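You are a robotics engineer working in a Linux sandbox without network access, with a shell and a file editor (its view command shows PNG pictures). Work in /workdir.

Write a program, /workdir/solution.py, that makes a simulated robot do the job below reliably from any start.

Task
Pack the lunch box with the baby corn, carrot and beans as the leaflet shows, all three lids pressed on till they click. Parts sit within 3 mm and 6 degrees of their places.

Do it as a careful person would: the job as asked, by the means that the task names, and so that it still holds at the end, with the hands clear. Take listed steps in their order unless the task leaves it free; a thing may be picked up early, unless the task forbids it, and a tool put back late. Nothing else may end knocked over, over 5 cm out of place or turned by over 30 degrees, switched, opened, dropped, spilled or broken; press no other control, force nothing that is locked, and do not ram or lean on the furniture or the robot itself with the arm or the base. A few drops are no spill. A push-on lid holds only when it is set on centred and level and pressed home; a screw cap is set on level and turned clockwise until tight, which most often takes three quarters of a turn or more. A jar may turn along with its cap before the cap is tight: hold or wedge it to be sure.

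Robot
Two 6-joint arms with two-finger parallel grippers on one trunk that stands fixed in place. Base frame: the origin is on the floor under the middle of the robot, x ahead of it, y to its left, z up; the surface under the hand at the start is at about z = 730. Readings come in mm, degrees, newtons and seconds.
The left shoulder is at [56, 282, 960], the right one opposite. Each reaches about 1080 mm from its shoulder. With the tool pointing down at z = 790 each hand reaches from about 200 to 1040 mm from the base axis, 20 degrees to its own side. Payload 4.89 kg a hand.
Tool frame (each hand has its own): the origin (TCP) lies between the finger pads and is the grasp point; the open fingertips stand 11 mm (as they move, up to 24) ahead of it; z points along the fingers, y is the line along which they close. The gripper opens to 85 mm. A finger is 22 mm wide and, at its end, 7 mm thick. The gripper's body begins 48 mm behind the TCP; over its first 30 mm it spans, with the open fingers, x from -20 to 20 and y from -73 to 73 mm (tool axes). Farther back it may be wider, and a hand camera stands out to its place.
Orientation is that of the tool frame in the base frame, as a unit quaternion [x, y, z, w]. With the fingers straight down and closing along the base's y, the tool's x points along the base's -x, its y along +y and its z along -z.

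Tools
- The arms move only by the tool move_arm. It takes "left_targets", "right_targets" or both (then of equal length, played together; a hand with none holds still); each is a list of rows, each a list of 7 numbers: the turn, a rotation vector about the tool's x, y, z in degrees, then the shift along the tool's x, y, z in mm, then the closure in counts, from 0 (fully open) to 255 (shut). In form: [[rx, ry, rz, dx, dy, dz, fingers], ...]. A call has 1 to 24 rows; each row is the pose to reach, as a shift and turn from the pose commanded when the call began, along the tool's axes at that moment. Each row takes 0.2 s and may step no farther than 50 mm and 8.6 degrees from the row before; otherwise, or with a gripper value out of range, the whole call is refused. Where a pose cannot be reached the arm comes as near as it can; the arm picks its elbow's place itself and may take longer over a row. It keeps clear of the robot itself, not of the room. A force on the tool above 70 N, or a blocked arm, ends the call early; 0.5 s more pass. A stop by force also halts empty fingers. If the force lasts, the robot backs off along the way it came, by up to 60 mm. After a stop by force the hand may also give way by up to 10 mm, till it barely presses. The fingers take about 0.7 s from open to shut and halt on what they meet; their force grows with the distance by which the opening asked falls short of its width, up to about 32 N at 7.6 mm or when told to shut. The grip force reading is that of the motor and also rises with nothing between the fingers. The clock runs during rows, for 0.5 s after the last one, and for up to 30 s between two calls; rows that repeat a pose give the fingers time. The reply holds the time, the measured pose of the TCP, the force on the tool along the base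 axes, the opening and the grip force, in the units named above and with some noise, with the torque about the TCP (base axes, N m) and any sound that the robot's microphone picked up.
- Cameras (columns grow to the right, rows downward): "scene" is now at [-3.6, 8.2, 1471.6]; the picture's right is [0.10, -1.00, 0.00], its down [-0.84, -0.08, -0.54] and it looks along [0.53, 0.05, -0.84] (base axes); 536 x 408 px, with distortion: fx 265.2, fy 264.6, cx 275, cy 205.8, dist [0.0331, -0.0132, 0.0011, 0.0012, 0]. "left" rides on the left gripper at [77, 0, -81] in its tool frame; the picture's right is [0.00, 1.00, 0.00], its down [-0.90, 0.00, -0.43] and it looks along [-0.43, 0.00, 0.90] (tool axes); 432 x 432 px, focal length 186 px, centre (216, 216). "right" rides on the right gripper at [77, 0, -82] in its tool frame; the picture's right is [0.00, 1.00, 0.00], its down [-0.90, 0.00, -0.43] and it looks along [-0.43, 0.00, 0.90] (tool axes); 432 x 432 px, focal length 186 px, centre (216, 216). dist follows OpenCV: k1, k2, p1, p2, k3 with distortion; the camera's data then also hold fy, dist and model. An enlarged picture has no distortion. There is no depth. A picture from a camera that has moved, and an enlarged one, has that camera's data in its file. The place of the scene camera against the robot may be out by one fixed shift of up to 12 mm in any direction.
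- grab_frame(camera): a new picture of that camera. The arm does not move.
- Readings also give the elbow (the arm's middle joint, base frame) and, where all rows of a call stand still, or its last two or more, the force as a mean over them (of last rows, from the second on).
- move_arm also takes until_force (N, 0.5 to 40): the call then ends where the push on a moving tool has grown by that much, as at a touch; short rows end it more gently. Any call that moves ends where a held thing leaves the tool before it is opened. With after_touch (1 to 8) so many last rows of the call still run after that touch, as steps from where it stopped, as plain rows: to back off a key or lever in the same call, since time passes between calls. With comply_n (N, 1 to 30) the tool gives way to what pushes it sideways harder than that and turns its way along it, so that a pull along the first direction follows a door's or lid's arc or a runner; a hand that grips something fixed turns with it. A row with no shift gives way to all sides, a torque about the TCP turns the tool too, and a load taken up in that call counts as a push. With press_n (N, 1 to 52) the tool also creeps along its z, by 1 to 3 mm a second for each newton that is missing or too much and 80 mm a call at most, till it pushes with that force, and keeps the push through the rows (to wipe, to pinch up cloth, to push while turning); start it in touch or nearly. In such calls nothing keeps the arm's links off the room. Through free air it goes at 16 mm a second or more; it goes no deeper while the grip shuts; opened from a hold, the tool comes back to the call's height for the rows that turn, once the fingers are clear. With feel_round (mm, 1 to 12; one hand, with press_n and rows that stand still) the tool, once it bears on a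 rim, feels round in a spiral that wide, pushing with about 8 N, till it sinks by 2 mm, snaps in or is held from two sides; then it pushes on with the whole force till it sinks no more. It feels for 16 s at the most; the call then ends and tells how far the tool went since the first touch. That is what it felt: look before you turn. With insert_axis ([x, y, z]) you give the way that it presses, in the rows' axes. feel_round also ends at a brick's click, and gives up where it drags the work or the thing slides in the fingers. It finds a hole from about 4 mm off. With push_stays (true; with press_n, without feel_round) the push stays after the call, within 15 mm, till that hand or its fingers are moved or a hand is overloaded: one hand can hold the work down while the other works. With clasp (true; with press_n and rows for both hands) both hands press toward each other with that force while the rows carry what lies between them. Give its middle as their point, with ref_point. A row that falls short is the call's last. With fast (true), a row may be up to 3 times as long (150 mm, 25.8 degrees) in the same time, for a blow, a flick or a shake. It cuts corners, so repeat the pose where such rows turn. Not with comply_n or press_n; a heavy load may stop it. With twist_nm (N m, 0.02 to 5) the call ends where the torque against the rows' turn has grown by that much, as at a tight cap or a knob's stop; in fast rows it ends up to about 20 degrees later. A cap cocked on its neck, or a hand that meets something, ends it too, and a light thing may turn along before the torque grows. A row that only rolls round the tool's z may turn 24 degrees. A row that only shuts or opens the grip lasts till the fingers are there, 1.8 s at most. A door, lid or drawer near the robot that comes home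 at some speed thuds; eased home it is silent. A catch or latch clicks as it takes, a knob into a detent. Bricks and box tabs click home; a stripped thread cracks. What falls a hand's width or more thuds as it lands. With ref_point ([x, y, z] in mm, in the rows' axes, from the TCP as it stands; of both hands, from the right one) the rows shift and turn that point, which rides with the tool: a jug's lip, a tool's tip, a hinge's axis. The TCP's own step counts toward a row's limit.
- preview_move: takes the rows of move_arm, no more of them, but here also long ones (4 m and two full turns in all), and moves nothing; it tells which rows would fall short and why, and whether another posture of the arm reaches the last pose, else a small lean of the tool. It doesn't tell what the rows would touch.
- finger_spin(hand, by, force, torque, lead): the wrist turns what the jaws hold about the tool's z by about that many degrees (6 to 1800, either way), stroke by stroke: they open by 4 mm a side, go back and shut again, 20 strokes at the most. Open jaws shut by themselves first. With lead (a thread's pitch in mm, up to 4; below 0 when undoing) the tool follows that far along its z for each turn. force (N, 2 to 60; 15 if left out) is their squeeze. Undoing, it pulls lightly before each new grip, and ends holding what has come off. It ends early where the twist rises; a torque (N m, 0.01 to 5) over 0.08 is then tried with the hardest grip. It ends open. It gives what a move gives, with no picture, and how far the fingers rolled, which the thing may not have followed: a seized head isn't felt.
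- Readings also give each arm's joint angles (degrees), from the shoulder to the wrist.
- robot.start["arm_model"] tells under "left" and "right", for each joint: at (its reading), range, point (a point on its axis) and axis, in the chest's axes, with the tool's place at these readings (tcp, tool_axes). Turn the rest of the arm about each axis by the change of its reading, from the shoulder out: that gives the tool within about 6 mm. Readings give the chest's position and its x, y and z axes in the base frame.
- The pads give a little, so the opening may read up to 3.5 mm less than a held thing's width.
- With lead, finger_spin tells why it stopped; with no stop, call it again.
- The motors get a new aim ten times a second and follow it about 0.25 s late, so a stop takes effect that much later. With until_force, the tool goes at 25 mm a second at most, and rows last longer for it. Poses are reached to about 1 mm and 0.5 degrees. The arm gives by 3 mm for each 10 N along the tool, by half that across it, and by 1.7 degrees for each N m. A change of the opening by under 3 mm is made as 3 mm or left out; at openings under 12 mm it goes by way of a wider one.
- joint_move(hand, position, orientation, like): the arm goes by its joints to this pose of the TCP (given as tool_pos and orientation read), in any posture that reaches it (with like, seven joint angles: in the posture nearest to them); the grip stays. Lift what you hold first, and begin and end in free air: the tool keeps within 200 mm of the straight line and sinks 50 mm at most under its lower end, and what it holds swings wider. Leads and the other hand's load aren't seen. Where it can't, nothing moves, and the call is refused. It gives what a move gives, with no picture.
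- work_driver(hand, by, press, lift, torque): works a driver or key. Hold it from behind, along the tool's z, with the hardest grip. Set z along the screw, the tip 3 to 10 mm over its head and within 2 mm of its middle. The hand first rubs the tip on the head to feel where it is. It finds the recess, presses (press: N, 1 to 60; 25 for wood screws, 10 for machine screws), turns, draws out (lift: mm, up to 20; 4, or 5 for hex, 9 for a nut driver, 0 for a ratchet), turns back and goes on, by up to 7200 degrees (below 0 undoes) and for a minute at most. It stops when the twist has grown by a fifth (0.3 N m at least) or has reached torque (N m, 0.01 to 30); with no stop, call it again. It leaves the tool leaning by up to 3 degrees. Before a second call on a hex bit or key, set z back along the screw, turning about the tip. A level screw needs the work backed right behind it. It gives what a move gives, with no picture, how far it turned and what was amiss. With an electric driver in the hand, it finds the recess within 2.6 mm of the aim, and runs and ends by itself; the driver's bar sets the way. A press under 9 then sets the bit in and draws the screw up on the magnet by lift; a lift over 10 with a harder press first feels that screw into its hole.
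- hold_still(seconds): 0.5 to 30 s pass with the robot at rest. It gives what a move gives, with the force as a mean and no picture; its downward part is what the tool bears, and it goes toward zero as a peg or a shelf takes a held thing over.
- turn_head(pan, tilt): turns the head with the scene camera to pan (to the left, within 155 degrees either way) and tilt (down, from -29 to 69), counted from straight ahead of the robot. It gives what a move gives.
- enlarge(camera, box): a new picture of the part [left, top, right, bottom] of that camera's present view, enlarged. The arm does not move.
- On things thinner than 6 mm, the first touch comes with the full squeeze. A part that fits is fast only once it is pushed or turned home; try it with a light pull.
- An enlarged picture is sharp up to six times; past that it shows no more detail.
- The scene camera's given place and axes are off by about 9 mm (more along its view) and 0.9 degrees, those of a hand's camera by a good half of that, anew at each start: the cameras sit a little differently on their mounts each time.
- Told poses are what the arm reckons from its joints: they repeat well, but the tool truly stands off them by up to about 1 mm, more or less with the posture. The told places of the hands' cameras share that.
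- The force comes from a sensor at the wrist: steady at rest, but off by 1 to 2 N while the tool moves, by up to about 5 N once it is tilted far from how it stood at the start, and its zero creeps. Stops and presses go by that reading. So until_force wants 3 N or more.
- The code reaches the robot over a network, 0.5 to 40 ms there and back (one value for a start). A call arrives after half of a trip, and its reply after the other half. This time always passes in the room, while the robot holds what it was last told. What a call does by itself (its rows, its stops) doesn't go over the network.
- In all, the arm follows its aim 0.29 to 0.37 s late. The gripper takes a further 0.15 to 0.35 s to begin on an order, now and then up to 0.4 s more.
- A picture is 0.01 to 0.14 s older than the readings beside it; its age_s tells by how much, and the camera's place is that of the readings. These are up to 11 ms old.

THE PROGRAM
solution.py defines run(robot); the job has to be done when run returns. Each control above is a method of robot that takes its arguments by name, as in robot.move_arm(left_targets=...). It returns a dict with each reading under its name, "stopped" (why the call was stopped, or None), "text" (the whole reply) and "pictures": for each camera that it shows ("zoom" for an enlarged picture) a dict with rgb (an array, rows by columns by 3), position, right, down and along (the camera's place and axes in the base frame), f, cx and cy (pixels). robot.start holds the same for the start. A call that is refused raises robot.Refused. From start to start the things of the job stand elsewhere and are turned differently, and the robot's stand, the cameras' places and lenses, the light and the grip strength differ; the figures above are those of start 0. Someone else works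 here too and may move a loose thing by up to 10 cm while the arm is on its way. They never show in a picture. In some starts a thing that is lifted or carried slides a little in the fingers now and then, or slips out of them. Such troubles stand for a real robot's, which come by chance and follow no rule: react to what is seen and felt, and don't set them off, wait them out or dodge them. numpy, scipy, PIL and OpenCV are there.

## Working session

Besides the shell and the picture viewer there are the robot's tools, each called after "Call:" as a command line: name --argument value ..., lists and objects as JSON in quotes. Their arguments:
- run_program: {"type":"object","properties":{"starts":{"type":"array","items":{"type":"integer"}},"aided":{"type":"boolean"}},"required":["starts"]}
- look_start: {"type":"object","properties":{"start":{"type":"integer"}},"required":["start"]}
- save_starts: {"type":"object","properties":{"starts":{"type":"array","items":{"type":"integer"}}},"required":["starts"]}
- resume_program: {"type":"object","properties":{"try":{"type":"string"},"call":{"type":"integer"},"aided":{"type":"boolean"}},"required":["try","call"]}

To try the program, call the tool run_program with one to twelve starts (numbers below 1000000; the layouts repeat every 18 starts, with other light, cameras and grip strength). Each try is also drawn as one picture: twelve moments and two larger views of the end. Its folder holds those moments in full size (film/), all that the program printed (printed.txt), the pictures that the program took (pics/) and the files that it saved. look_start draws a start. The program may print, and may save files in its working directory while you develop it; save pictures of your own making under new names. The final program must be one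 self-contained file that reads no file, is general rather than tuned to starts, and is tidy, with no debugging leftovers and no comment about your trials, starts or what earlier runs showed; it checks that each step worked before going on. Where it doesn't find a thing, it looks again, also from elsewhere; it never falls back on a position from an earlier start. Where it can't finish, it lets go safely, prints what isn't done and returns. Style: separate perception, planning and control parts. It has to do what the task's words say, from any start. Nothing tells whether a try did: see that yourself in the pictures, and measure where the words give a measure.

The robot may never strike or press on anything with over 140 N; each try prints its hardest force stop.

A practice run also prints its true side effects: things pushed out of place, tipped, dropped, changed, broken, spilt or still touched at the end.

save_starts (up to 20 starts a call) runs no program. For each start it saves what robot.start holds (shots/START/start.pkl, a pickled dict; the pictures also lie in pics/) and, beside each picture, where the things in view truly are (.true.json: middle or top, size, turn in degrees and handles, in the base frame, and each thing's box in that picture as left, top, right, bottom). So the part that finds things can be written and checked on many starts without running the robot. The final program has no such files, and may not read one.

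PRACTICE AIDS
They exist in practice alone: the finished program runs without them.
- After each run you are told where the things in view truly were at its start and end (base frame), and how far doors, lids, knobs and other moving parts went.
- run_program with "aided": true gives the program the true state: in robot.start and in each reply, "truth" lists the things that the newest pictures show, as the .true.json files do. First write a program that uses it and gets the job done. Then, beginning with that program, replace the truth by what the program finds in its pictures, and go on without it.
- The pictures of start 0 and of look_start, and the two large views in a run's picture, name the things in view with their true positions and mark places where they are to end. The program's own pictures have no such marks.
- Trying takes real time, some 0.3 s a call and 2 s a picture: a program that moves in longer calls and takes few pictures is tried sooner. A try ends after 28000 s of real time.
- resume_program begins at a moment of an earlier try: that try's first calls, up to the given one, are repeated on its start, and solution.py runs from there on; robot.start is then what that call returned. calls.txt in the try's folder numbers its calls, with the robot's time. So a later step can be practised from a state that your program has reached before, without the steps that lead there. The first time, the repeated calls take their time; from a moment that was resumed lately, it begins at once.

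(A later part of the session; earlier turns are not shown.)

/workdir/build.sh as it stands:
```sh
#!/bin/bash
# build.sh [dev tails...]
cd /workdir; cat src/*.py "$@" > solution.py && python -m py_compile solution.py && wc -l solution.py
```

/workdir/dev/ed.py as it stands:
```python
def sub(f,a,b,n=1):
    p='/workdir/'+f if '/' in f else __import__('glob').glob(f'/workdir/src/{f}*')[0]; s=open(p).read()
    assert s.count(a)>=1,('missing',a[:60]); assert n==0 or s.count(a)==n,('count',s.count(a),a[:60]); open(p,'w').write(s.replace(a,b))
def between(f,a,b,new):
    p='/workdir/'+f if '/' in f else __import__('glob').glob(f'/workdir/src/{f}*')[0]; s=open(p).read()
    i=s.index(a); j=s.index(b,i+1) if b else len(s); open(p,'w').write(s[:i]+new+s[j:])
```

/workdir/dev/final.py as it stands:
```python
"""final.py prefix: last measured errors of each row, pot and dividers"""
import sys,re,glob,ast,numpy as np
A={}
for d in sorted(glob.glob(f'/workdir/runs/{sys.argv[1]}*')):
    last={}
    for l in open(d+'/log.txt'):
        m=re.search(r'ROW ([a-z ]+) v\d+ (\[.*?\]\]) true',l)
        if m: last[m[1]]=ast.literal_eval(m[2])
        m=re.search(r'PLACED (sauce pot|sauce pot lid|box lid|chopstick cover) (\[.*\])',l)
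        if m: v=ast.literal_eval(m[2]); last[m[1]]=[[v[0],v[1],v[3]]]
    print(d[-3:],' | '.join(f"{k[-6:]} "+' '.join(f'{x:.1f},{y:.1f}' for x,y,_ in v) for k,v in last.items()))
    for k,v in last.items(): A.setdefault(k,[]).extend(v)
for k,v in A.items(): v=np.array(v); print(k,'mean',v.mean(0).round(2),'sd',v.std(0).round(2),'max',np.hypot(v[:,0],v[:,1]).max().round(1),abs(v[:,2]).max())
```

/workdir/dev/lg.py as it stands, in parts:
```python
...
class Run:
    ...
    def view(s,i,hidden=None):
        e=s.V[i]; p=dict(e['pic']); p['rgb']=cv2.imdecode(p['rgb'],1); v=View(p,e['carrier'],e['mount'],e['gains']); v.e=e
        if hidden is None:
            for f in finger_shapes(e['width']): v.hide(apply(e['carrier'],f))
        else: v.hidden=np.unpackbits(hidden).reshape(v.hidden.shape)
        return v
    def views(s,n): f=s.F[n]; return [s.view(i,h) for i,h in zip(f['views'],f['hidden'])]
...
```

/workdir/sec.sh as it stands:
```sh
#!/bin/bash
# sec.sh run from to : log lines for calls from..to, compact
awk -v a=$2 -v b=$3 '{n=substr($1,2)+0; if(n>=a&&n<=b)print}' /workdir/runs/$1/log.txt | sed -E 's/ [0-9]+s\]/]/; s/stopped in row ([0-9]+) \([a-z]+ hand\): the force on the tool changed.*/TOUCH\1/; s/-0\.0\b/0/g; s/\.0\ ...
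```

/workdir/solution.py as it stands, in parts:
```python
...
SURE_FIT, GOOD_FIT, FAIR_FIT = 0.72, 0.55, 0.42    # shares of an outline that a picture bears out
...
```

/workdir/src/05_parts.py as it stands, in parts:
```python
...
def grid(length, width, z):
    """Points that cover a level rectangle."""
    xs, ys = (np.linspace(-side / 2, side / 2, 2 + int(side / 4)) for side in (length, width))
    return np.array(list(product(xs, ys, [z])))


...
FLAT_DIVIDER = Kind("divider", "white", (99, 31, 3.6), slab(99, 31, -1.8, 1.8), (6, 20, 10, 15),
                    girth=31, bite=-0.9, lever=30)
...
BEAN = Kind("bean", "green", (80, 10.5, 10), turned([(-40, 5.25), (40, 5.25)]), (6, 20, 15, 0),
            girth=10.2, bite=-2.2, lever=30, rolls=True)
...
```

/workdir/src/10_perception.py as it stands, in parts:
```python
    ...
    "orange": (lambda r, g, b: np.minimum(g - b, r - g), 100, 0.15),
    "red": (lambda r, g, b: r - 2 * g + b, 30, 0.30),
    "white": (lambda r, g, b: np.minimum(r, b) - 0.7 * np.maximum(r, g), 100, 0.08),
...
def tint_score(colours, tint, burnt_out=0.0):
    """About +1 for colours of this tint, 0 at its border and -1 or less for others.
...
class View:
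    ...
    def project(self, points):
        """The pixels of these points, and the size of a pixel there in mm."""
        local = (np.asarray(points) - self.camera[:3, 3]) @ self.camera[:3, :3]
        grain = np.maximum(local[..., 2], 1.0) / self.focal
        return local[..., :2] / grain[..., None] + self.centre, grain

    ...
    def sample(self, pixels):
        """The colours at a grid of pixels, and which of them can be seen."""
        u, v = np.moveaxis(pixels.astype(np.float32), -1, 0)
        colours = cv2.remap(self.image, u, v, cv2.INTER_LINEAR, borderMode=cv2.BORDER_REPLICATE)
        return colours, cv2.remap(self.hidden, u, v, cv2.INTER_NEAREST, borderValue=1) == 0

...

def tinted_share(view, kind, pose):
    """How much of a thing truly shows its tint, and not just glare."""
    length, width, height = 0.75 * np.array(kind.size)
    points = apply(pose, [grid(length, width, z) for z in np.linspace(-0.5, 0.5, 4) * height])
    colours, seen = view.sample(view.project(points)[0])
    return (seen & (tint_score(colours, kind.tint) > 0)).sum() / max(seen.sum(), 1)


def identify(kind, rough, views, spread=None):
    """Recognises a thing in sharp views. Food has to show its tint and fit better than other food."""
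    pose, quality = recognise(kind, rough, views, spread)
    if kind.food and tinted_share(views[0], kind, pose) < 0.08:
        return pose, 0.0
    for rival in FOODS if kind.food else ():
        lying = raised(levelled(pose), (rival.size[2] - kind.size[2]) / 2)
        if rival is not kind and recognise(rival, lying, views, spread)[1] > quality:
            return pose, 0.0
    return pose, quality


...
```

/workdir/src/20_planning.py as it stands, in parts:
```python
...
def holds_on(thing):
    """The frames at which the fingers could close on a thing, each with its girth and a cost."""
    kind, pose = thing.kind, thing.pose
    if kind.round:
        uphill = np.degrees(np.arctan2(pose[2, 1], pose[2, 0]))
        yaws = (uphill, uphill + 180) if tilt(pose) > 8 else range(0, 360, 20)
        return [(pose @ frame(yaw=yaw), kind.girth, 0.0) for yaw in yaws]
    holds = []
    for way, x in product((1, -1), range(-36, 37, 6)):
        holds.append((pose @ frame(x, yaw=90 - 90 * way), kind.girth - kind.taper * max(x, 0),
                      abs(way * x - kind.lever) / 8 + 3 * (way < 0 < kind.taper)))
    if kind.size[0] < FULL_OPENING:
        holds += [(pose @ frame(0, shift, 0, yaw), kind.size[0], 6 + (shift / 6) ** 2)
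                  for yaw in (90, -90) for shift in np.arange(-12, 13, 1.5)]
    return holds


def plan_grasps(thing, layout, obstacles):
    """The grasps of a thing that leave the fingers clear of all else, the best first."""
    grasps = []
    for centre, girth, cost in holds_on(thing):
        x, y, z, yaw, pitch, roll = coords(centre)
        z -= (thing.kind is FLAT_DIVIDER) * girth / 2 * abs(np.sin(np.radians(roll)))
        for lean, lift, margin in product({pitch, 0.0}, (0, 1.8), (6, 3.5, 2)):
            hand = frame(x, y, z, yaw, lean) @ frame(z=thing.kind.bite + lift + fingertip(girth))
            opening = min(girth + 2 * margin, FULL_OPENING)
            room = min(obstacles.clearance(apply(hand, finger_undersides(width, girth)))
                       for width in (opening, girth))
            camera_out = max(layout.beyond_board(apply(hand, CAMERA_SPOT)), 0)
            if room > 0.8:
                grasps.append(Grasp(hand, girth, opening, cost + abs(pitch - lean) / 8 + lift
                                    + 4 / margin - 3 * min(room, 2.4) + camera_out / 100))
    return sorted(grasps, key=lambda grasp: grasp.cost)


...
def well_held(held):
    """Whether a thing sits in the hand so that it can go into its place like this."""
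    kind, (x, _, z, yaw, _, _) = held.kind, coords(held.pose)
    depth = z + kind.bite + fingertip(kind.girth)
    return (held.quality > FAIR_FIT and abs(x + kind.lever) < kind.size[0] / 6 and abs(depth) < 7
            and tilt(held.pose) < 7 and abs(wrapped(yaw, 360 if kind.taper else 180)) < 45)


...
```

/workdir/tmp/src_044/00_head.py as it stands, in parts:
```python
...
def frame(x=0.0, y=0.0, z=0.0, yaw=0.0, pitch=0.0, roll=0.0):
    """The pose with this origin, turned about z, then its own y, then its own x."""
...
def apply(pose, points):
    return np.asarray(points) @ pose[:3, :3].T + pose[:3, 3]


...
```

```bash
cd /workdir/dev && sed -i "s/amount,damping,border=TINTS\[kind.tint\]; a=.*/a=(c[:,0]-c[:,2])\/(c.max(-1)+10)/" s4.py && python s4.py 044_ 035_ 033_ | head -4
```

```text
baby corn
033_25#299:q0.61/-0.04 044_121#112:q0.98/0.1 044_123#247:q0.57/0.1 044_123#249:q0.59/0.1 044_123#260:q0.6/0.12 044_119#99:q0.81/0.17 033_18#100:q0.88/0.18 033_18#179:q1.0/0.23 044_112#83:q0.97/0.25 044_121#118:q0.85/0.25 044_123#271:q0.99/0.26 033_25#102:q1.0/0.26 044_123#212:q0.98/0.27 035_102#103:q0.99/0.28 033_22#91:q0.98/0.29 035_102#111:q0.57/0.3 035_106#93:q0.99/0.3 033_25#337:q0.99/0.3 035_109#16:q0.97/0.31 035_110#95:q0.99/0.31
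carrot
044_121#377:q0.69/-0.01 044_121#275:q0.7/-0.0 044_121#278:q0.66/0.0 044_121#280:q0.7/-0.0 044_121#294:q0.62/0.0 044_121#300:q0.6/0.0 044_121#320:q0.56/0.0 044_121#329:q0.71/0.0 044_121#344:q0.68/0.0 044_121#433:q0.64/0.0 035_102#120:q0.99/0.09 044_121#127:q0.91/0.15 044_123#311:q0.96/0.17 035_107#102:q1.0/0.17 044_123#128:q1.0/0.18 044_119#111:q1.0/0.19 044_119#122:q1.0/0.19 033_21#266:q1.0/0.2 044_114#118:q1.0/0.21 044_114#124:q1.0/0.21 044_123#285:q1.0/0.23 044_123#34:q0.87/0.24 044_119#144:q1.0/0.28 044_119#294:q0.94/0.29 044_113#98:q0.89/0.35 044_121#32:q0.65/0.36 033_24#113:q0.71/0.36 044_117#104:q1.0/0.37 035_108#104:q1.0/0.37 033_24#116:q0.99/0.37 035_103#104:q1.0/0.39 033_24#111:q0.99/0.39 044_115#139:q1.0/0.4 044_115#239:q1.0/0.4 044_121#304:q0.63/0.4 033_21#276:q1.0/0.4 044_119#279:q0.88/0.42 035_111#107:q1.0/0.42 033_18#123:q1.0/0.42 035_104#94:q1.0/0.43 033_18#25:q1.0/0.44 033_24#202:q1.0/0.44
```

```bash
cd /workdir/dev && cat > e47.py <<'EOF'
from ed import *
sub('10','''    "red": (lambda''','''    "warm": (lambda r, g, b: r - b, 10, 0.05),
    "red": (lambda''')
between('10','def tinted_share(','def identify','''def shows_colour(view, kind, pose):
    """Whether a piece of food shows some colour of its own, and not just glare."""
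    length, width, height = 0.75 * np.array(kind.size)
    points = apply(pose, [grid(length, width, z) for z in np.linspace(-0.5, 0.5, 4) * height])
    colours, seen = view.sample(view.project(points)[0])
    tinted = tint_score(colours, "green" if kind is BEAN else "warm") > 0
    return (tinted & seen).sum() > 0.15 * seen.sum()


''')
sub('10','Food has to show its tint and fit','Food has to show colour and fit')
sub('10','tinted_share(views[0], kind, pose) < 0.08','not shows_colour(views[0], kind, pose)')
# end-to-end holds deeper
sub('20','''        holds += [(pose @ frame(0, shift, 0, yaw), kind.size[0], 6 + (shift / 6) ** 2)''',
'''        deeper = 2 - kind.size[2] / 2 - kind.bite
        holds += [(pose @ frame(0, shift, deeper, yaw), kind.size[0], 6 + (shift / 6) ** 2)''')
sub('20','''        z -= (thing.kind is FLAT_DIVIDER) * girth / 2 * abs(np.sin(np.radians(roll)))
        for lean, lift, margin in product({pitch, 0.0}, (0, 1.8), (6, 3.5, 2)):
            hand = frame(x, y, z, yaw, lean) @''','''        sag = girth / 2 * abs(np.sin(np.radians(roll)))
        for lean, lift, margin in product({pitch, 0.0}, {0, 1.8, max(sag, 1.8)}, (6, 3.5, 2)):
            hand = frame(x, y, z - sag, yaw, lean) @''')
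sub('20','kind.size[0] / 6 and abs(depth)','kind.size[0] / 9 and abs(depth)')
EOF
python e47.py; cd ..; grep -n "GRASP carrot" runs/044_start113/log.txt; grep -n "GRASP baby" runs/044_start117/log.txt; grep -n "GRASP bean" runs/044_start117/log.txt; cat dev/cover.py | head -40
```

```text
347:[298 379s] GRASP carrot [476.3, 73.3, 745.8, 107.6, 9.4, -24.0] hold [-30.0, 0.0, -23.6, -180.0, 0.0, 0.0] 24.0 -6.3
362:[314 402s] GRASP carrot [475.4, 73.6, 745.7, 107.7, 9.7, -22.5] hold [-30.0, 0.0, -23.6, -180.0, 0.0, 0.0] 24.0 -6.3
377:[330 423s] GRASP carrot [474.1, 73.9, 744.9, 107.6, 9.5, -22.2] hold [-30.0, 0.0, -23.6, -180.0, -0.0, -0.0] 24.0 -6.3
393:[347 447s] GRASP carrot [474.7, 74.3, 744.4, 107.6, 9.8, -24.2] hold [-30.0, 0.0, -23.6, -180.0, -0.0, -0.0] 24.0 -6.3
444:[391 513s] GRASP carrot [652.2, 368.8, 748.0, 133.6, -0.0, 0.0] hold [-30.0, 0.0, -23.6, -180.0, -0.0, 0.0] 24.0 -6.3
484:[423 559s] GRASP carrot [755.7, 395.1, 744.6, 68.0, 12.1, -4.6] hold [-30.0, 0.0, -23.6, 0.0, 0.0, 0.0] 24.0 -6.5
187:[162 170s] GRASP baby corn [626.4, 22.8, 749.2, -97.7, -0.0, 0.0] hold [0.0, 0.0, -9.4, -90.0, -0.0, 0.0] 85.2 -0.5
201:[178 187s] GRASP baby corn [626.4, 21.8, 749.2, -97.3, -0.0, 0.0] hold [-0.0, 0.0, -9.4, -90.0, -0.0, 0.0] 85.2 -0.5
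215:[194 205s] GRASP baby corn [626.4, 20.4, 749.2, -97.1, -0.0, 0.0] hold [-0.0, 0.0, -9.4, -90.0, -0.0, 0.0] 85.2 -0.5
229:[210 222s] GRASP baby corn [626.1, 19.2, 749.2, -97.2, -0.0, 0.0] hold [0.0, 0.0, -9.4, -90.0, -0.0, 0.0] 85.2 -0.5
243:[226 240s] GRASP baby corn [626.0, 18.1, 749.2, -97.3, -0.0, 0.0] hold [-0.0, 0.0, -9.4, -90.0, -0.0, 0.0] 85.2 -0.5
260:[245 270s] GRASP baby corn [602.3, 79.8, 749.2, -7.4, -0.0, 0.0] hold [-30.0, 0.0, -21.6, 0.0, -0.0, 0.0] 24.0 -6.5
307:[285 322s] GRASP baby corn [450.1, 263.2, 749.2, 158.7, -0.0, 0.0] hold [-30.0, 0.0, -21.6, 0.0, -0.0, 0.0] 24.0 -6.5
375:[344 408s] GRASP baby corn [680.6, 401.3, 747.0, -22.3, 19.7, -0.1] hold [-24.0, 0.0, -21.6, 0.0, -0.0, 0.0] 24.48 -5.8
514:[461 558s] GRASP bean [390.4, -34.0, 747.0, 93.3, -0.0, 0.0] hold [-30.0, 0.0, -21.9, -180.0, -0.0, 0.0] 22.2 -6.5
589:[526 642s] GRASP bean [313.6, 352.3, 735.0, 110.4, -0.0, 0.0] hold [-18.0, 0.0, -21.9, 0.0, -0.0, 0.0] 14.2 -3.7
634:[564 696s] GRASP bean [408.6, 521.1, 735.0, -2.8, -0.0, 0.0] hold [-30.0, 0.0, -21.9, 0.0, -0.0, 0.0] 22.2 -6.1
from lg import *
import time
def make(kind):
    L=Layout(); L.box=frame(550,0,764); L.board=frame(580,0,736)
    for p in LEAFLET:
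        if p.kind is kind: break
        L.packed[p]=p.pose
    return L
if __name__=='__main__':
  for kind,wall in ((CORN,21.9),(CARROT,17.2),(BEAN,15.6)):
    P=[p for p in LEAFLET if p.kind is kind]; mid=P[2].pose
    for first in (None,P[0],P[1]):
        s=''
        for y in np.round(np.linspace(-wall,wall,17),1):
            L=make(kind)
            if first:
                L.packed[first]=first.pose; fy=first.pose[1,3]-mid[1,3]
                if (y-fy)*np.sign(fy)>-kind.girth: continue
            s+=f' {y}:'
            for p,n in zip(P,'+-0'):
                if p is first: continue
                L.packed[p]=mid@frame(0,y)
                if plan_push(p,L): s+='P'+n
                if plan_roll(p,L): s+='r'+n
                del L.packed[p]
        print(kind.name,first and round(fy),s)
```

```bash
cd /workdir && ./sec.sh 044_start113 298 308 200; ./sec.sh 044_start113 347 362 200; ./sec.sh 044_start117 162 172 200;  ./sec.sh 044_start117 226 236 200
```

```text
[298] GRASP carrot [476.3,73.3,745.8,107.6,9.4,-24] hold [-30,0,-23.6,-180,0,0] 24 -6.3
[299] l travel 8 [483.8,48.4,802.4,-72.4,-9.4,-0.1] F [-0.3,0.1,-0.8] T [-0.03,-0.05,0.03] w 24.4 0 
[300] l probe 7 [484.4,48.5,774.2,-72.4,-9.4,-0.1] F [-0.5,0.5,-0.2] T [-0.07,-0.09,0.03] w 24.4 0.1 
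[301] l grip 1 [483.4,48,775.4,-72.3,-9.4,-0.2] F [-3,-0.5,1.1] T [0.02,0.06,0.05] w 12 22.3 
[302] l travel 16 [484,48.4,828.3,-72.3,-9.4,-0.2] F [-0.6,0.1,-0.9] T [-0.02,-0.08,0.01] w 7.6 0 stopped in row 3 (left hand): the held thing left the tool; the commanded p
[302] PRINT Trying again: stopped in row 3 (left hand): the held thing left the tool; the commanded pose is now the measured one
[303] l recover 3 [484.1,48.4,828.3,-72.3,-9.4,-0.2] F [-0.4,0.4,-0.9] T [-0.08,-0.06,0.01] w 7.6 0 
[304] l recover 2 [484,48.6,845.1,-72.3,-9.4,-0.2] F [-0.7,0.3,-1.4] T [-0.06,-0.12,0.02] w 7.6 0.1 
[304] ===== carrot [0,28.8,-12,0]
[307] l inspect/travel 24 [533.5,123.2,890,107.7,0,0] F [-0.5,0.1,-0.6] T [-0.02,-0.08,0.03] w 85.2 0.1 
[308] l inspect/travel 1 [533.4,123.2,889.9,107.6,0,0] F [-0.7,-0.3,-0.6] T [0.03,-0.12,0.03] w 85.2 0 
[347] GRASP carrot [474.7,74.3,744.4,107.6,9.8,-24.2] hold [-30,0,-23.6,-180,0,0] 24 -6.3
[348] l travel 24 [482.8,49.7,845.6,-69.4,-9.9,-0.2] F [-0.7,-0.3,-1.2] T [0.02,-0.11,0.03] w 23.6 0 
[349] l travel 5 [483,50,800.5,-72.2,-9.8,-0.1] F [-0.6,-0.1,-0.3] T [0.03,-0.08,0] w 23.6 0 
[350] l probe 7 [482.8,49.8,773.1,-72.2,-9.8,-0.1] F [-0.5,-0.6,-0.1] T [0.1,-0.07,0.04] w 23.6 0 
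[351] l grip 1 [482.6,49.8,773.4,-72.2,-9.8,-0.1] F [-0.5,-0.2,0] T [0.05,-0.06,0.02] w 12.8 22.6 
[352] l travel 16 [653.9,-53.7,845.6,0.2,0,-0.2] F [-0.6,-0.2,-0.3] T [0.02,-0.08,0.01] w 12.8 22.1 
[353] fit #230 check_hold carrot [623.9,-54.6,821.4,180,0.2,0.2] d [-0.3,0.7,0,-0.2,0,0] q 0.68
[353] fit #231 check_hold carrot [624,-54.6,821.4,180,0.2,0.2] d [-0.4,0.7,0,-0.2,0,0] q 0.66
[353] fit #232 check_hold carrot [621.9,-53.3,833.3,179.9,-13.6,0.2] d [1.6,-0.5,12,-0.2,-13.8,0] q 0.86
[354] fit #233 check_base/measure box [623,-20.1,764,0,0,0] d [-0.3,0.4,0,0.1,0,0] q 1
[354] fit #234 check_base/measure box [623,-20.1,764,0,0,0] d [-0.3,0.4,0,0.1,0,0] q 1
[354] RELEASE [-12.3,-13.1,17.2,-17.3]
[355] l lower 6 [641,-2.9,841.8,0.1,-17.1,0] F [-0.5,0.1,-1.2] T [-0.03,-0.09,0.02] w 12.8 22 
[356] l lower/settle 3 [640.7,-3.7,841.4,0.1,-17.1,0] F [0.1,0.4,-1.1] T [-0.1,-0.01,-0.03] w 12.8 22.2 
[357] l lower/settle 3 [640.6,-3.2,841.4,0.1,-17.1,0] F [-0.5,-0.1,-1.4] T [0,-0.11,-0.01] w 12.8 22.6 
[358] l lower/settle 3 [640.6,-3.9,841.3,0.1,-17.1,0] F [-1.1,0.6,-1.5] T [-0.09,-0.21,0] w 12.8 22 
[359] l lower/settle 3 [640.5,-3.4,841.3,0,-17.1,0] F [-0.5,0.6,-1.4] T [-0.11,-0.12,-0.03] w 12.8 22.1 
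[360] l lower/settle 3 [640.7,-3.5,841.4,0.4,-17.1,-0.1] F [-0.1,0.2,-1.6] T [-0.03,-0.08,0] w 12.8 22.4 
[360] SETTLE 5 [0.32,0.58,0.41,-0.11,0.19,-0.05] [-0.09,-0.02,0.12,0.11,0.19,-0.02]
[361] l lower/probe 17 [640.8,-3.4,793.3,0.4,-17.1,-0.1] F [-0.3,0.4,-0.9] T [-0.08,-0.06,-0.02] w 12.8 21.9 
[362] l let_go/grip 1 [640.8,-3.4,793.3,0.4,-17.1,-0.1] F [-1,0.6,-0.9] T [-0.11,-0.14,-0.04] w 16.8 0 
[162] GRASP baby corn [626.4,22.8,749.2,-97.7,0,0] hold [0,0,-9.4,-90,0,0] 85.2 -0.5
[163] l travel 16 [626.1,23.1,786.4,-7.5,-0.1,0.1] F [-0.2,0,1] T [-0.01,-0.06,0.01] w 84.9 0.1 
[164] l probe 7 [626,23.3,758.3,-7.5,-0.1,0.1] F [0.1,0,0.9] T [0,-0.01,0.02] w 84.9 0.1 
[165] l grip 1 [626.3,23.4,759.9,-7.5,-0.1,-0.1] F [-0.2,1.4,3.4] T [-0.09,0.03,-0.01] w 79.5 6 
[167] l lay_aside/travel 18 [626.3,23.4,818.3,-7.5,-0.1,0.1] F [-0.4,0.1,0.2] T [-0.02,-0.06,-0.01] w 78 0.1 stopped in row 3 (left hand): the held thing left the tool; the commanded p
[167] PRINT Trying again: stopped in row 3 (left hand): the held thing left the tool; the commanded pose is now the measured one
[168] l recover 3 [626.5,23.4,818.5,-7.5,-0.1,0.1] F [0,0.2,0.5] T [-0.05,-0.01,-0.02] w 78 0 
[169] l recover 3 [626.6,23.4,845.5,-7.5,-0.1,0.1] F [-0.4,0.5,-0.3] T [-0.09,-0.07,-0.01] w 78 0 
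[169] ===== baby corn [0,87.2,-10.8,0]
[172] l inspect/travel 14 [553.2,2.2,889.8,-97.2,-0.2,0.1] F [0.5,0.4,-0.3] T [-0.04,0.07,0.01] w 84.9 0 
[226] GRASP baby corn [626,18.1,749.2,-97.3,0,0] hold [0,0,-9.4,-90,0,0] 85.2 -0.5
[227] l travel 16 [625.8,17.8,786.8,-7.3,0.1,-0.1] F [0.4,0.3,0.4] T [-0.04,0.04,0.01] w 84.9 0 
[228] l probe 7 [625.6,17.8,758.8,-7.3,0.1,-0.1] F [0.1,0.2,0.3] T [-0.03,0,0.01] w 84.9 0.1 
[229] l grip 1 [625.6,17.7,758.9,-7.3,0.1,-0.1] F [0,-0.1,0.7] T [-0.02,0,0.03] w 81.9 13.8 
[231] l lay_aside/travel 18 [601.8,79.5,844.5,82.6,0.1,-0.1] F [0.5,-0.3,-0.1] T [0.04,0.05,0] w 81.9 13.5 
[232] l lay_aside/probe 24 [601.8,79.8,785.7,82.5,0.1,-0.1] F [-0.4,0.1,0.2] T [-0.02,-0.06,0.01] w 81.9 13.2 
[233] l lay_aside/probe 11 [602.3,79.7,758.8,82.5,0.1,-0.1] F [-0.3,0.2,0.8] T [-0.03,-0.04,0.02] w 81.9 13.7 
[234] l lay_aside/let_go/grip 1 [602.3,79.7,758.8,82.5,0.1,-0.1] F [-0.2,0.2,0.6] T [-0.02,-0.03,0.01] w 85.2 0 
[234] PRINT Trying again: the baby corn has to be taken afresh
[235] l recover 3 [602.3,79.7,758.8,82.5,0.1,-0.1] F [-0.4,0.3,0.4] T [-0.04,-0.07,0.01] w 85.2 0 
[236] l recover 5 [602.1,79.6,845,82.5,0.1,-0.1] F [0.3,0.5,-0.4] T [-0.06,0.03,-0.01] w 85.2 0.2 
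[236] ===== baby corn [0,87.2,-10.8,0]
```

```bash
cd /workdir/dev && python - <<'EOF'
from ed import *
sub('20','''    return (held.quality > FAIR_FIT and abs(x + kind.lever) < kind.size[0] / 9 and abs(depth) < 7
''','''    slack = kind.size[0] / (9 if kind.food else 6)
    return (held.quality > FAIR_FIT and abs(x + kind.lever) < slack and abs(depth) < 7
''')
EOF
cd ..; python dev/final.py 044 | cut -c1-250; ./build.sh; awk 'length>110{n++} length>100{m++} END{print n, m}' solution.py; awk 'length>110{print FILENAME":"FNR": "length}' src/*.py
```

```text
112 y corn -0.4,-0.6 0.2,0.1 -0.8,-0.4 | carrot -0.1,0.4 -0.1,0.1 -0.7,0.6 | bean -0.4,0.1 -0.1,0.1 -0.3,0.2 | ce pot -0.1,-0.3 | ot lid 0.0,0.3 | ox lid -0.0,0.0 | pstick -0.2,0.3 -0.2,0.7 |  cover -0.6,0.3
113 y corn 0.0,0.2 0.0,0.9 -1.3,0.5 | carrot 0.0,0.5 -1.8,-0.0 -0.0,0.4 | bean 0.4,-0.1 0.2,0.3 0.1,0.7 | ce pot 0.4,-0.4 | ot lid 0.0,-0.3 | ox lid -0.1,0.0 | pstick -1.9,-0.1 -0.3,1.0 |  cover -0.9,-0.5
114 y corn -0.1,-0.6 -0.4,0.2 0.0,0.1 | carrot 0.3,-0.1 0.2,-0.1 -0.6,-0.2 | bean 0.3,-0.3 0.5,-0.9 0.2,0.1 | ce pot -0.0,0.6 | ot lid 0.1,0.0 | ox lid -0.0,0.1 | pstick 0.2,0.7 0.2,0.7 |  cover -0.6,-0.7
115 y corn 0.2,0.5 -0.2,0.7 -1.1,0.4 | carrot 0.6,-0.0 0.9,-0.6 0.1,0.0 | bean -0.1,-0.4 0.2,0.4 -0.7,0.1 | ce pot 0.0,-0.0 | ot lid 0.4,-0.5 | ox lid 0.0,0.1 | pstick -0.5,0.3 -0.3,0.4 |  cover -0.5,-0.3
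116 y corn 0.1,-0.1 -0.5,0.9 -0.0,-0.2 | carrot 0.4,0.1 0.7,-0.7 -0.1,-0.4 | bean -0.1,-0.9 0.4,-0.2 0.0,-0.6 | ce pot 0.7,0.3 | ot lid -0.0,-0.2 | ox lid -0.0,0.0 | pstick -0.0,0.3 -0.4,0.5 |  cover -0.9,0.0
117 y corn -0.2,-0.4 0.0,0.5 -0.0,-0.9 | carrot 0.1,0.0 1.3,-0.1 -0.1,0.0 | bean 0.1,-0.4 2.6,0.2 0.1,-0.3 | ce pot 0.1,0.7 | ot lid -0.2,0.4 | ox lid -0.1,-0.1 | pstick 0.2,0.0 -1.0,0.6 |  cover -0.7,0.3
118 y corn -0.0,-0.4 0.3,-0.0 -0.7,-0.8 | carrot 0.5,-0.0 0.3,-0.2 -0.0,0.0 | bean 0.0,-0.3 0.3,-0.3 -1.0,-1.2 | ce pot 0.6,0.2 | ot lid -0.2,0.2 | ox lid 0.1,0.0 | pstick 0.0,0.1 -0.6,0.2 |  cover -0.9,0.1
119 y corn 0.1,-0.6 -0.5,0.4 -0.6,-0.7 | carrot 0.5,-0.2 0.1,-0.7 -0.1,-0.8 | bean -0.4,-0.2 -0.4,-0.3 -1.4,-0.1 | ce pot -1.0,0.0 | ot lid 0.4,-0.3 | ox lid 0.0,0.1 | pstick 0.1,-0.6 -1.2,0.2 |  cover -0.9,-0.1
120 y corn 0.1,-0.0 -0.7,0.2 0.1,0.1 | carrot 0.3,0.2 -0.0,-0.3 -1.0,0.1 | bean -0.6,-0.4 -0.3,-0.9 -0.8,0.9 | ce pot 1.1,-0.7 | ot lid 0.1,-0.3 | ox lid -0.0,0.1 | pstick -0.1,0.2 -0.1,0.1 |  cover -1.4,0.4
121 y corn -0.3,0.7 -0.4,0.7 -0.2,0.5 | carrot 0.2,0.6 0.7,-0.1 -0.7,1.1 | bean -0.5,-0.2 -0.1,-0.2 0.4,-0.7 | ce pot 0.1,0.1 | ot lid 0.5,-0.8 | ox lid 0.0,-0.0 | pstick -0.0,-0.2 -0.5,0.8 |  cover -0.5,-0.2
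122 y corn 0.1,-0.2 0.0,0.7 -1.0,0.1 | carrot 0.4,-0.1 0.1,-0.2 0.6,-0.1 | bean 0.1,-0.2 1.1,-0.4 -0.9,-0.3 | ce pot 0.1,0.2 | ot lid -0.3,0.2 | ox lid 0.0,0.0 | pstick -0.3,0.4 -0.3,0.1 |  cover -0.6,-0.1
123 y corn -0.2,0.6 0.2,0.1 -0.5,0.8 | carrot 0.9,-0.1 0.9,0.3 0.5,0.3 | bean -0.1,-0.1 0.0,-0.4 0.3,0.1 | ce pot -0.1,0.1 | ot lid -0.1,-0.3 | ox lid -0.1,-0.0 | pstick -0.1,-0.1 -0.1,0.1 |  cover -0.9,-0.1
baby corn mean [-0.24  0.11 -0.31] sd [0.39 0.51 1.24] max 1.4 2.4
carrot mean [ 0.15 -0.01 -0.06] sd [0.58 0.38 0.29] max 1.8 1.2
bean mean [-0.02 -0.2  -0.03] sd [0.65 0.43 0.33] max 2.6 1.0
sauce pot mean [0.16 0.07 0.  ] sd [0.5  0.38 0.  ] max 1.3 0.0
sauce pot lid mean [ 0.06 -0.13  0.  ] sd [0.25 0.34 0.  ] max 0.9 0.0
box lid mean [-0.02  0.03  0.01] sd [0.06 0.06 0.03] max 0.1 0.1
chopstick mean [-0.31  0.28 -0.06] sd [0.47 0.35 0.26] max 1.9 0.7
chopstick cover mean [-0.78 -0.08 -0.08] sd [0.24 0.31 0.09] max 1.5 0.2
1780 solution.py
18 79
src/05_parts.py:115: 113
src/05_parts.py:142: 113
src/20_planning.py:118: 114
src/20_planning.py:152: 112
src/20_planning.py:155: 115
src/20_planning.py:212: 114
src/20_planning.py:298: 111
src/20_planning.py:343: 111
src/30_control.py:197: 115
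src/40_task.py:79: 111
src/40_task.py:113: 114
src/40_task.py:176: 111
src/40_task.py:189: 113
src/40_task.py:213: 112
src/40_task.py:291: 111
src/40_task.py:389: 111
src/40_task.py:407: 111
src/40_task.py:499: 116
```

```bash
cd /workdir && awk 'length>100{print substr(FILENAME,5,2)":"FNR": "$0}' src/*.py
```

```text
05:62:     taper: float = 0.0      # how much less that is for each mm toward its tip, by which it is put in
05:104:             return [(0, 0, z, self.size[0], self.width_at(z)) for z in np.linspace(0.2, 0.5, 4) * self.girth]
05:113: BOX = Kind("box", "teal", (106, 206, 44), slab(106.3, 206.3, -19, 21.6, 6), (15, 20, 0, 0), dim_foot=True,
05:115:                  (51.5, 0, 22, 3, 206), (-51.5, 0, 22, 3, 206), (0, 101.5, 22, 106, 3), (0, -101.5, 22, 106, 3)))
05:116: SHUT_BOX = Kind("shut box", "pale teal", BOX.size, np.vstack([BOX.shape, slab(106, 206, 23, 26)]), BOX.spread,
05:123:             turned([(-41, 6.5), (-37, 7.8), (-10, 7.7), (20, 6.4), (36, 5.1), (41, 2.1)]), (6, 20, 15, 0),
05:129: POT_WALL = Kind("wall of the sauce pot", "white", (41, 41, 23), disc([(-11.5, 20.6), (11.5, 20.6)]), ())
05:135: LID = Kind("box lid", "deep teal", (206, 106, 21), slab(184, 29, -1.5, 10.5), (4, 20, 4, 4), dim_foot=True,
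05:142: COVER_CORE = Kind("core of the cover", "deep teal", (190, 35.6, 14), slab(189.4, 35.2, -7, 7), (), dim_foot=True)
05:143: COVER = Kind("chopstick cover", "teal", (190, 35.6, 14), slab(190, 35.6, -7, 7), (4, 20, 3, 1), dim_foot=True,
05:153:     vantage: tuple          # from this far back, to the side and up, the hand sees both part and place
05:154:     entry: float = 0.0      # the depth to which it is guided in; a part without one is laid in a row
05:161:     return [Place(kind, frame(0, middle + side * pitch, kind.size[2] / 2 - 18), (0, -48 - side * pitch, 65))
05:175:     *(Place(CHOPSTICK, frame(0, y, 3.5, yaw=180), (0, 35, 50), base=LID_PLACE) for y in (4.7, -4.7)),
10:68:         left, top = np.clip((pixels.min(0) + pixels.max(0) - side) / 2, 0, size - side).astype(int).tolist()
10:139:         match[(offsets[..., 0] < length * cell * 0.8) & (offsets[..., 1] < width * cell * 0.6 + 4)] = 0
10:147:     mask = sum(np.clip(tint_score(colours, kind.tint), -0.3, 0.3) * seen for colours, seen in plans) > 0
10:148:     mask = ndimage.binary_opening(ndimage.binary_fill_holes(ndimage.binary_closing(mask)), iterations=4)
10:155:             fits.append(fit(kind, rough, views, (30, 30, *kind.spread), (24.0, 16.0, 8.0, 4.0, 2.0)))
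10:160:     """Points of a thing, in its own frame, along its outline, and the outward ways in the picture."""
10:271:     return max((fit(kind, rough @ way, views, spread) for way in ways_to_lie(kind)), key=lambda f: f[1])
10:298:     fits = [fit(kind, middle @ frame(0, y, 0, yaw), views[-1:], (10, 10, 0, 15, 0, 0), (6.0, 3.0, 1.2))
10:305:     return [pose for pose in poses if fit(kind, pose, views, (5, 5, 8, 2, 0, 0))[0][2, 3] < pose[2, 3] + 5]
20:6: BEARING = 2.0           # and that end is aimed so far under the floor, so that it surely rests on it
20:28:     """A sideways move of the hand that shifts a piece; the fingertips may bear on what is under them."""
20:40:         return room if room < 0.5 else obstacles.clearance((first + (last - first) * shares).reshape(-1, 3))
20:71:         other.packed = {place: pose for place, pose in self.packed.items() if place.kind is not kind}
20:118:         groups += [(pose, blocks) for pose, blocks in self.holders if blocks is not thing.kind.postures[0].holder]
20:152:     profile = [(0, 0), (FINGER_THICKNESS / 2, 0), (FINGER_THICKNESS, 0), (8.5, 6), (10.6, 6), (12, 8), (14, 12)]
20:155:                      for x in np.linspace(-0.5, 0.5, 9) * FINGER_WIDTH for out, up in profile for side in (1, -1)])
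20:183:             hand = frame(x, y, z - sag, yaw, lean) @ frame(z=thing.kind.bite + lift + fingertip(girth))
20:202:         side = floor @ frame(yaw=yaw) @ frame(-(width if yaw % 180 else length) / 2, 0, fingertip(opening))
20:205:         if (layout.beyond_board(moved.pose[:3, 3]) < max(layout.beyond_board(thing.pose[:3, 3]) + 20, -width)
20:206:                 and all(obstacles.clearance(core + way * share) > 0 for share in np.linspace(0.1, 1, 12))):
20:209:             strokes = (Stroke(frame(*-3 * side[:3, 0]) @ touch, frame(*way) @ touch, opening, bears=kind.thin)
20:212:             if stroke and any(grasp.opening > grasp.girth + 6 for grasp in plan_grasps(moved, layout, obstacles)):
20:241:     """Poses of a hand from which a piece falls onto its target; food stays on its free end at first."""
20:246:         pose = raised(turn @ hand, foot[2, 3] - BEARING - apply(turn @ target, kind.shape)[:, 2].min())
20:262:     leeway = min(abs(to_middle), 2 * abs(to_middle) - girth - PUSH_GAP if layout.filled(kind) else np.inf)
20:269:         options += [(pose[2, 3] + abs(shift) / 2 - 4 * min(room, 1.5), pose) for pose in islice(clear, 1)]
20:295:     for tip, gap, roll, opening in product(np.linspace(-1.5, kind.size[2] / 2 - 1.6, 5), (2, 1.2, 0.6),
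20:298:             pad = frame(0, -kind.width_at(tip) / 2, tip, roll=roll) @ frame(0, opening / 2, fingertip(opening))
20:309:     top = layout.part_at(place).pose @ frame(z=kind.size[2] / 2, yaw=180 * (layout.error(place)[1, 3] > 0))
20:325:     """The layout with these pieces at the places that suit them; the middle is left for the last."""
20:335:     return min((layout.supposing(kind, zip(chosen, poses)) for chosen in combinations(places, len(poses))),
20:343:     after = layout.supposing(kind, [(other, layout.part_at(other).pose @ (roll if other is place else frame()))
20:363:     One that was not seen well in the hand may stick out either way, and gets more room if there is any.
30:49:         return self.held and (self.width < self.held_width - 2 or self.reading("gripper_force") < 1.5)
30:53:         """The height for crossing the board; a load that may have turned unseen is carried higher."""
30:64:         window = None if points is None else View(self.picture, self.pose, self.mount).window(points)
30:79:         return np.degrees(np.arctan2(dy, dx) - np.arcsin(np.clip(self.arm_offset / np.hypot(dx, dy), -1, 1)))
30:113:             weights = [1.0] if length < 0.4 else [0.35] + [1.0] * int(np.ceil(length - 0.7)) + [0.35]
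30:115:                 rows += [frame(*(a + (b - a) * share)) for share in np.cumsum(weights) / sum(weights)]
30:197:         self.play([centre, *(centre @ frame(r * np.cos(a), r * np.sin(a)) for r, a in zip(radii, angles)), centre])
40:41:                     box = at_height(next(iter(detect_broad([wide], BOX, box, 150)), box), BOX.resting_z)
40:53:         """Two views, from high above, of this arm's half of the table; each search stands elsewhere."""
40:57:         views = [arm.view(apply(at_height(station, BOARD_Z) @ frame(0, side * 110), slab(440, 340, 0, 0)))
40:79:         things = layout.lying(kind) + [Thing(thing.kind, thing.pose, thing.quality - 0.3 * layout.taken(thing))
40:80:                                        for thing in sightings if layout.beyond_board(thing.pose[:3, 3]) < 150]
40:113:             self.note(kind, [thing for posture in kind.postures for thing in self.sightings(arm, views, posture)])
40:116:         """The loose thing of this kind to take next; looks from elsewhere till one is plain to see."""
40:123:                     key=lambda thing: (not self.layout.in_the_way(thing), thing.tries, -thing.quality))
40:147:                        for other in self.layout.things(but=thing) if other.kind in thing.kind.postures)
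40:176:                 pose, quality = max(fit(kind, thing.pose, views), recognise(kind, levelled(thing.pose), views),
40:189:         fits = [fit(kind, view.carrier @ held.pose, [view], (along, 0.5, down, 0.5 * (not kind.round), pitch, 0))
40:190:                 for along, down, pitch in [(0.4, 0, 0), (3, 0, 0) if kind.food else (0, 5, 0), (8, 5, 12)]]
40:203:         pose, quality = max(fit(kind, pose, [view], spread), fit(kind, pose, [view], spread, (1.5, 1.2, 1.2)),
40:213:                 arm.travel(frame(layout.box[0, 3] + 50, layout.box[1, 3] + 70 * side, 1020), width=FULL_OPENING)
40:288:         """The best pose of the hand that has a thing, held like this, at its place, and its cost."""
40:291:         costs = [arm.strain(hand) + apart(hand @ frame(*CAMERA_SPOT), self.layout.box) / 100 for hand in hands]
40:299:             return grasp.cost + arm.strain(grasp.hand) + min(effort, 20) + swing / 400 + 2 * failures
40:301:         for grasp in sorted(plan_grasps(thing, self.layout, self.layout.obstacles(but=thing)), key=cost)[:60]:
40:326:         if abs(arm.width - grasp.girth) > (3.7 if thing.kind.food else 1.5 + 0.15 * min(grasp.girth, 20)):
40:335:         for spot in islice(free_spots(Thing(held.kind, arm.aim @ held.pose, held.quality), self.layout), 20):
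40:339:             handy = arm.strain(hand) < np.inf and (not held.kind.taper or abs(arm.wrist_turn(spot)) < 125)
40:389:             arm.travel(arm.aloft(frame(*self.layout.target(place)[:3, 1] * aside) @ hand @ frame(back, 0, up)))
40:407:             stroke = plan_nudge(kind, self.layout, fussy=nudges < 4 and kind.food and self.layout.wanted(kind))
40:439:             if place is not POT_PLACE and (place.entry or place is self.layout.filled(place.kind)[0]):
40:499:         print("Not done: " + ", ".join(undone) if undone else "The lunch box is packed and all three lids clicked.")
```

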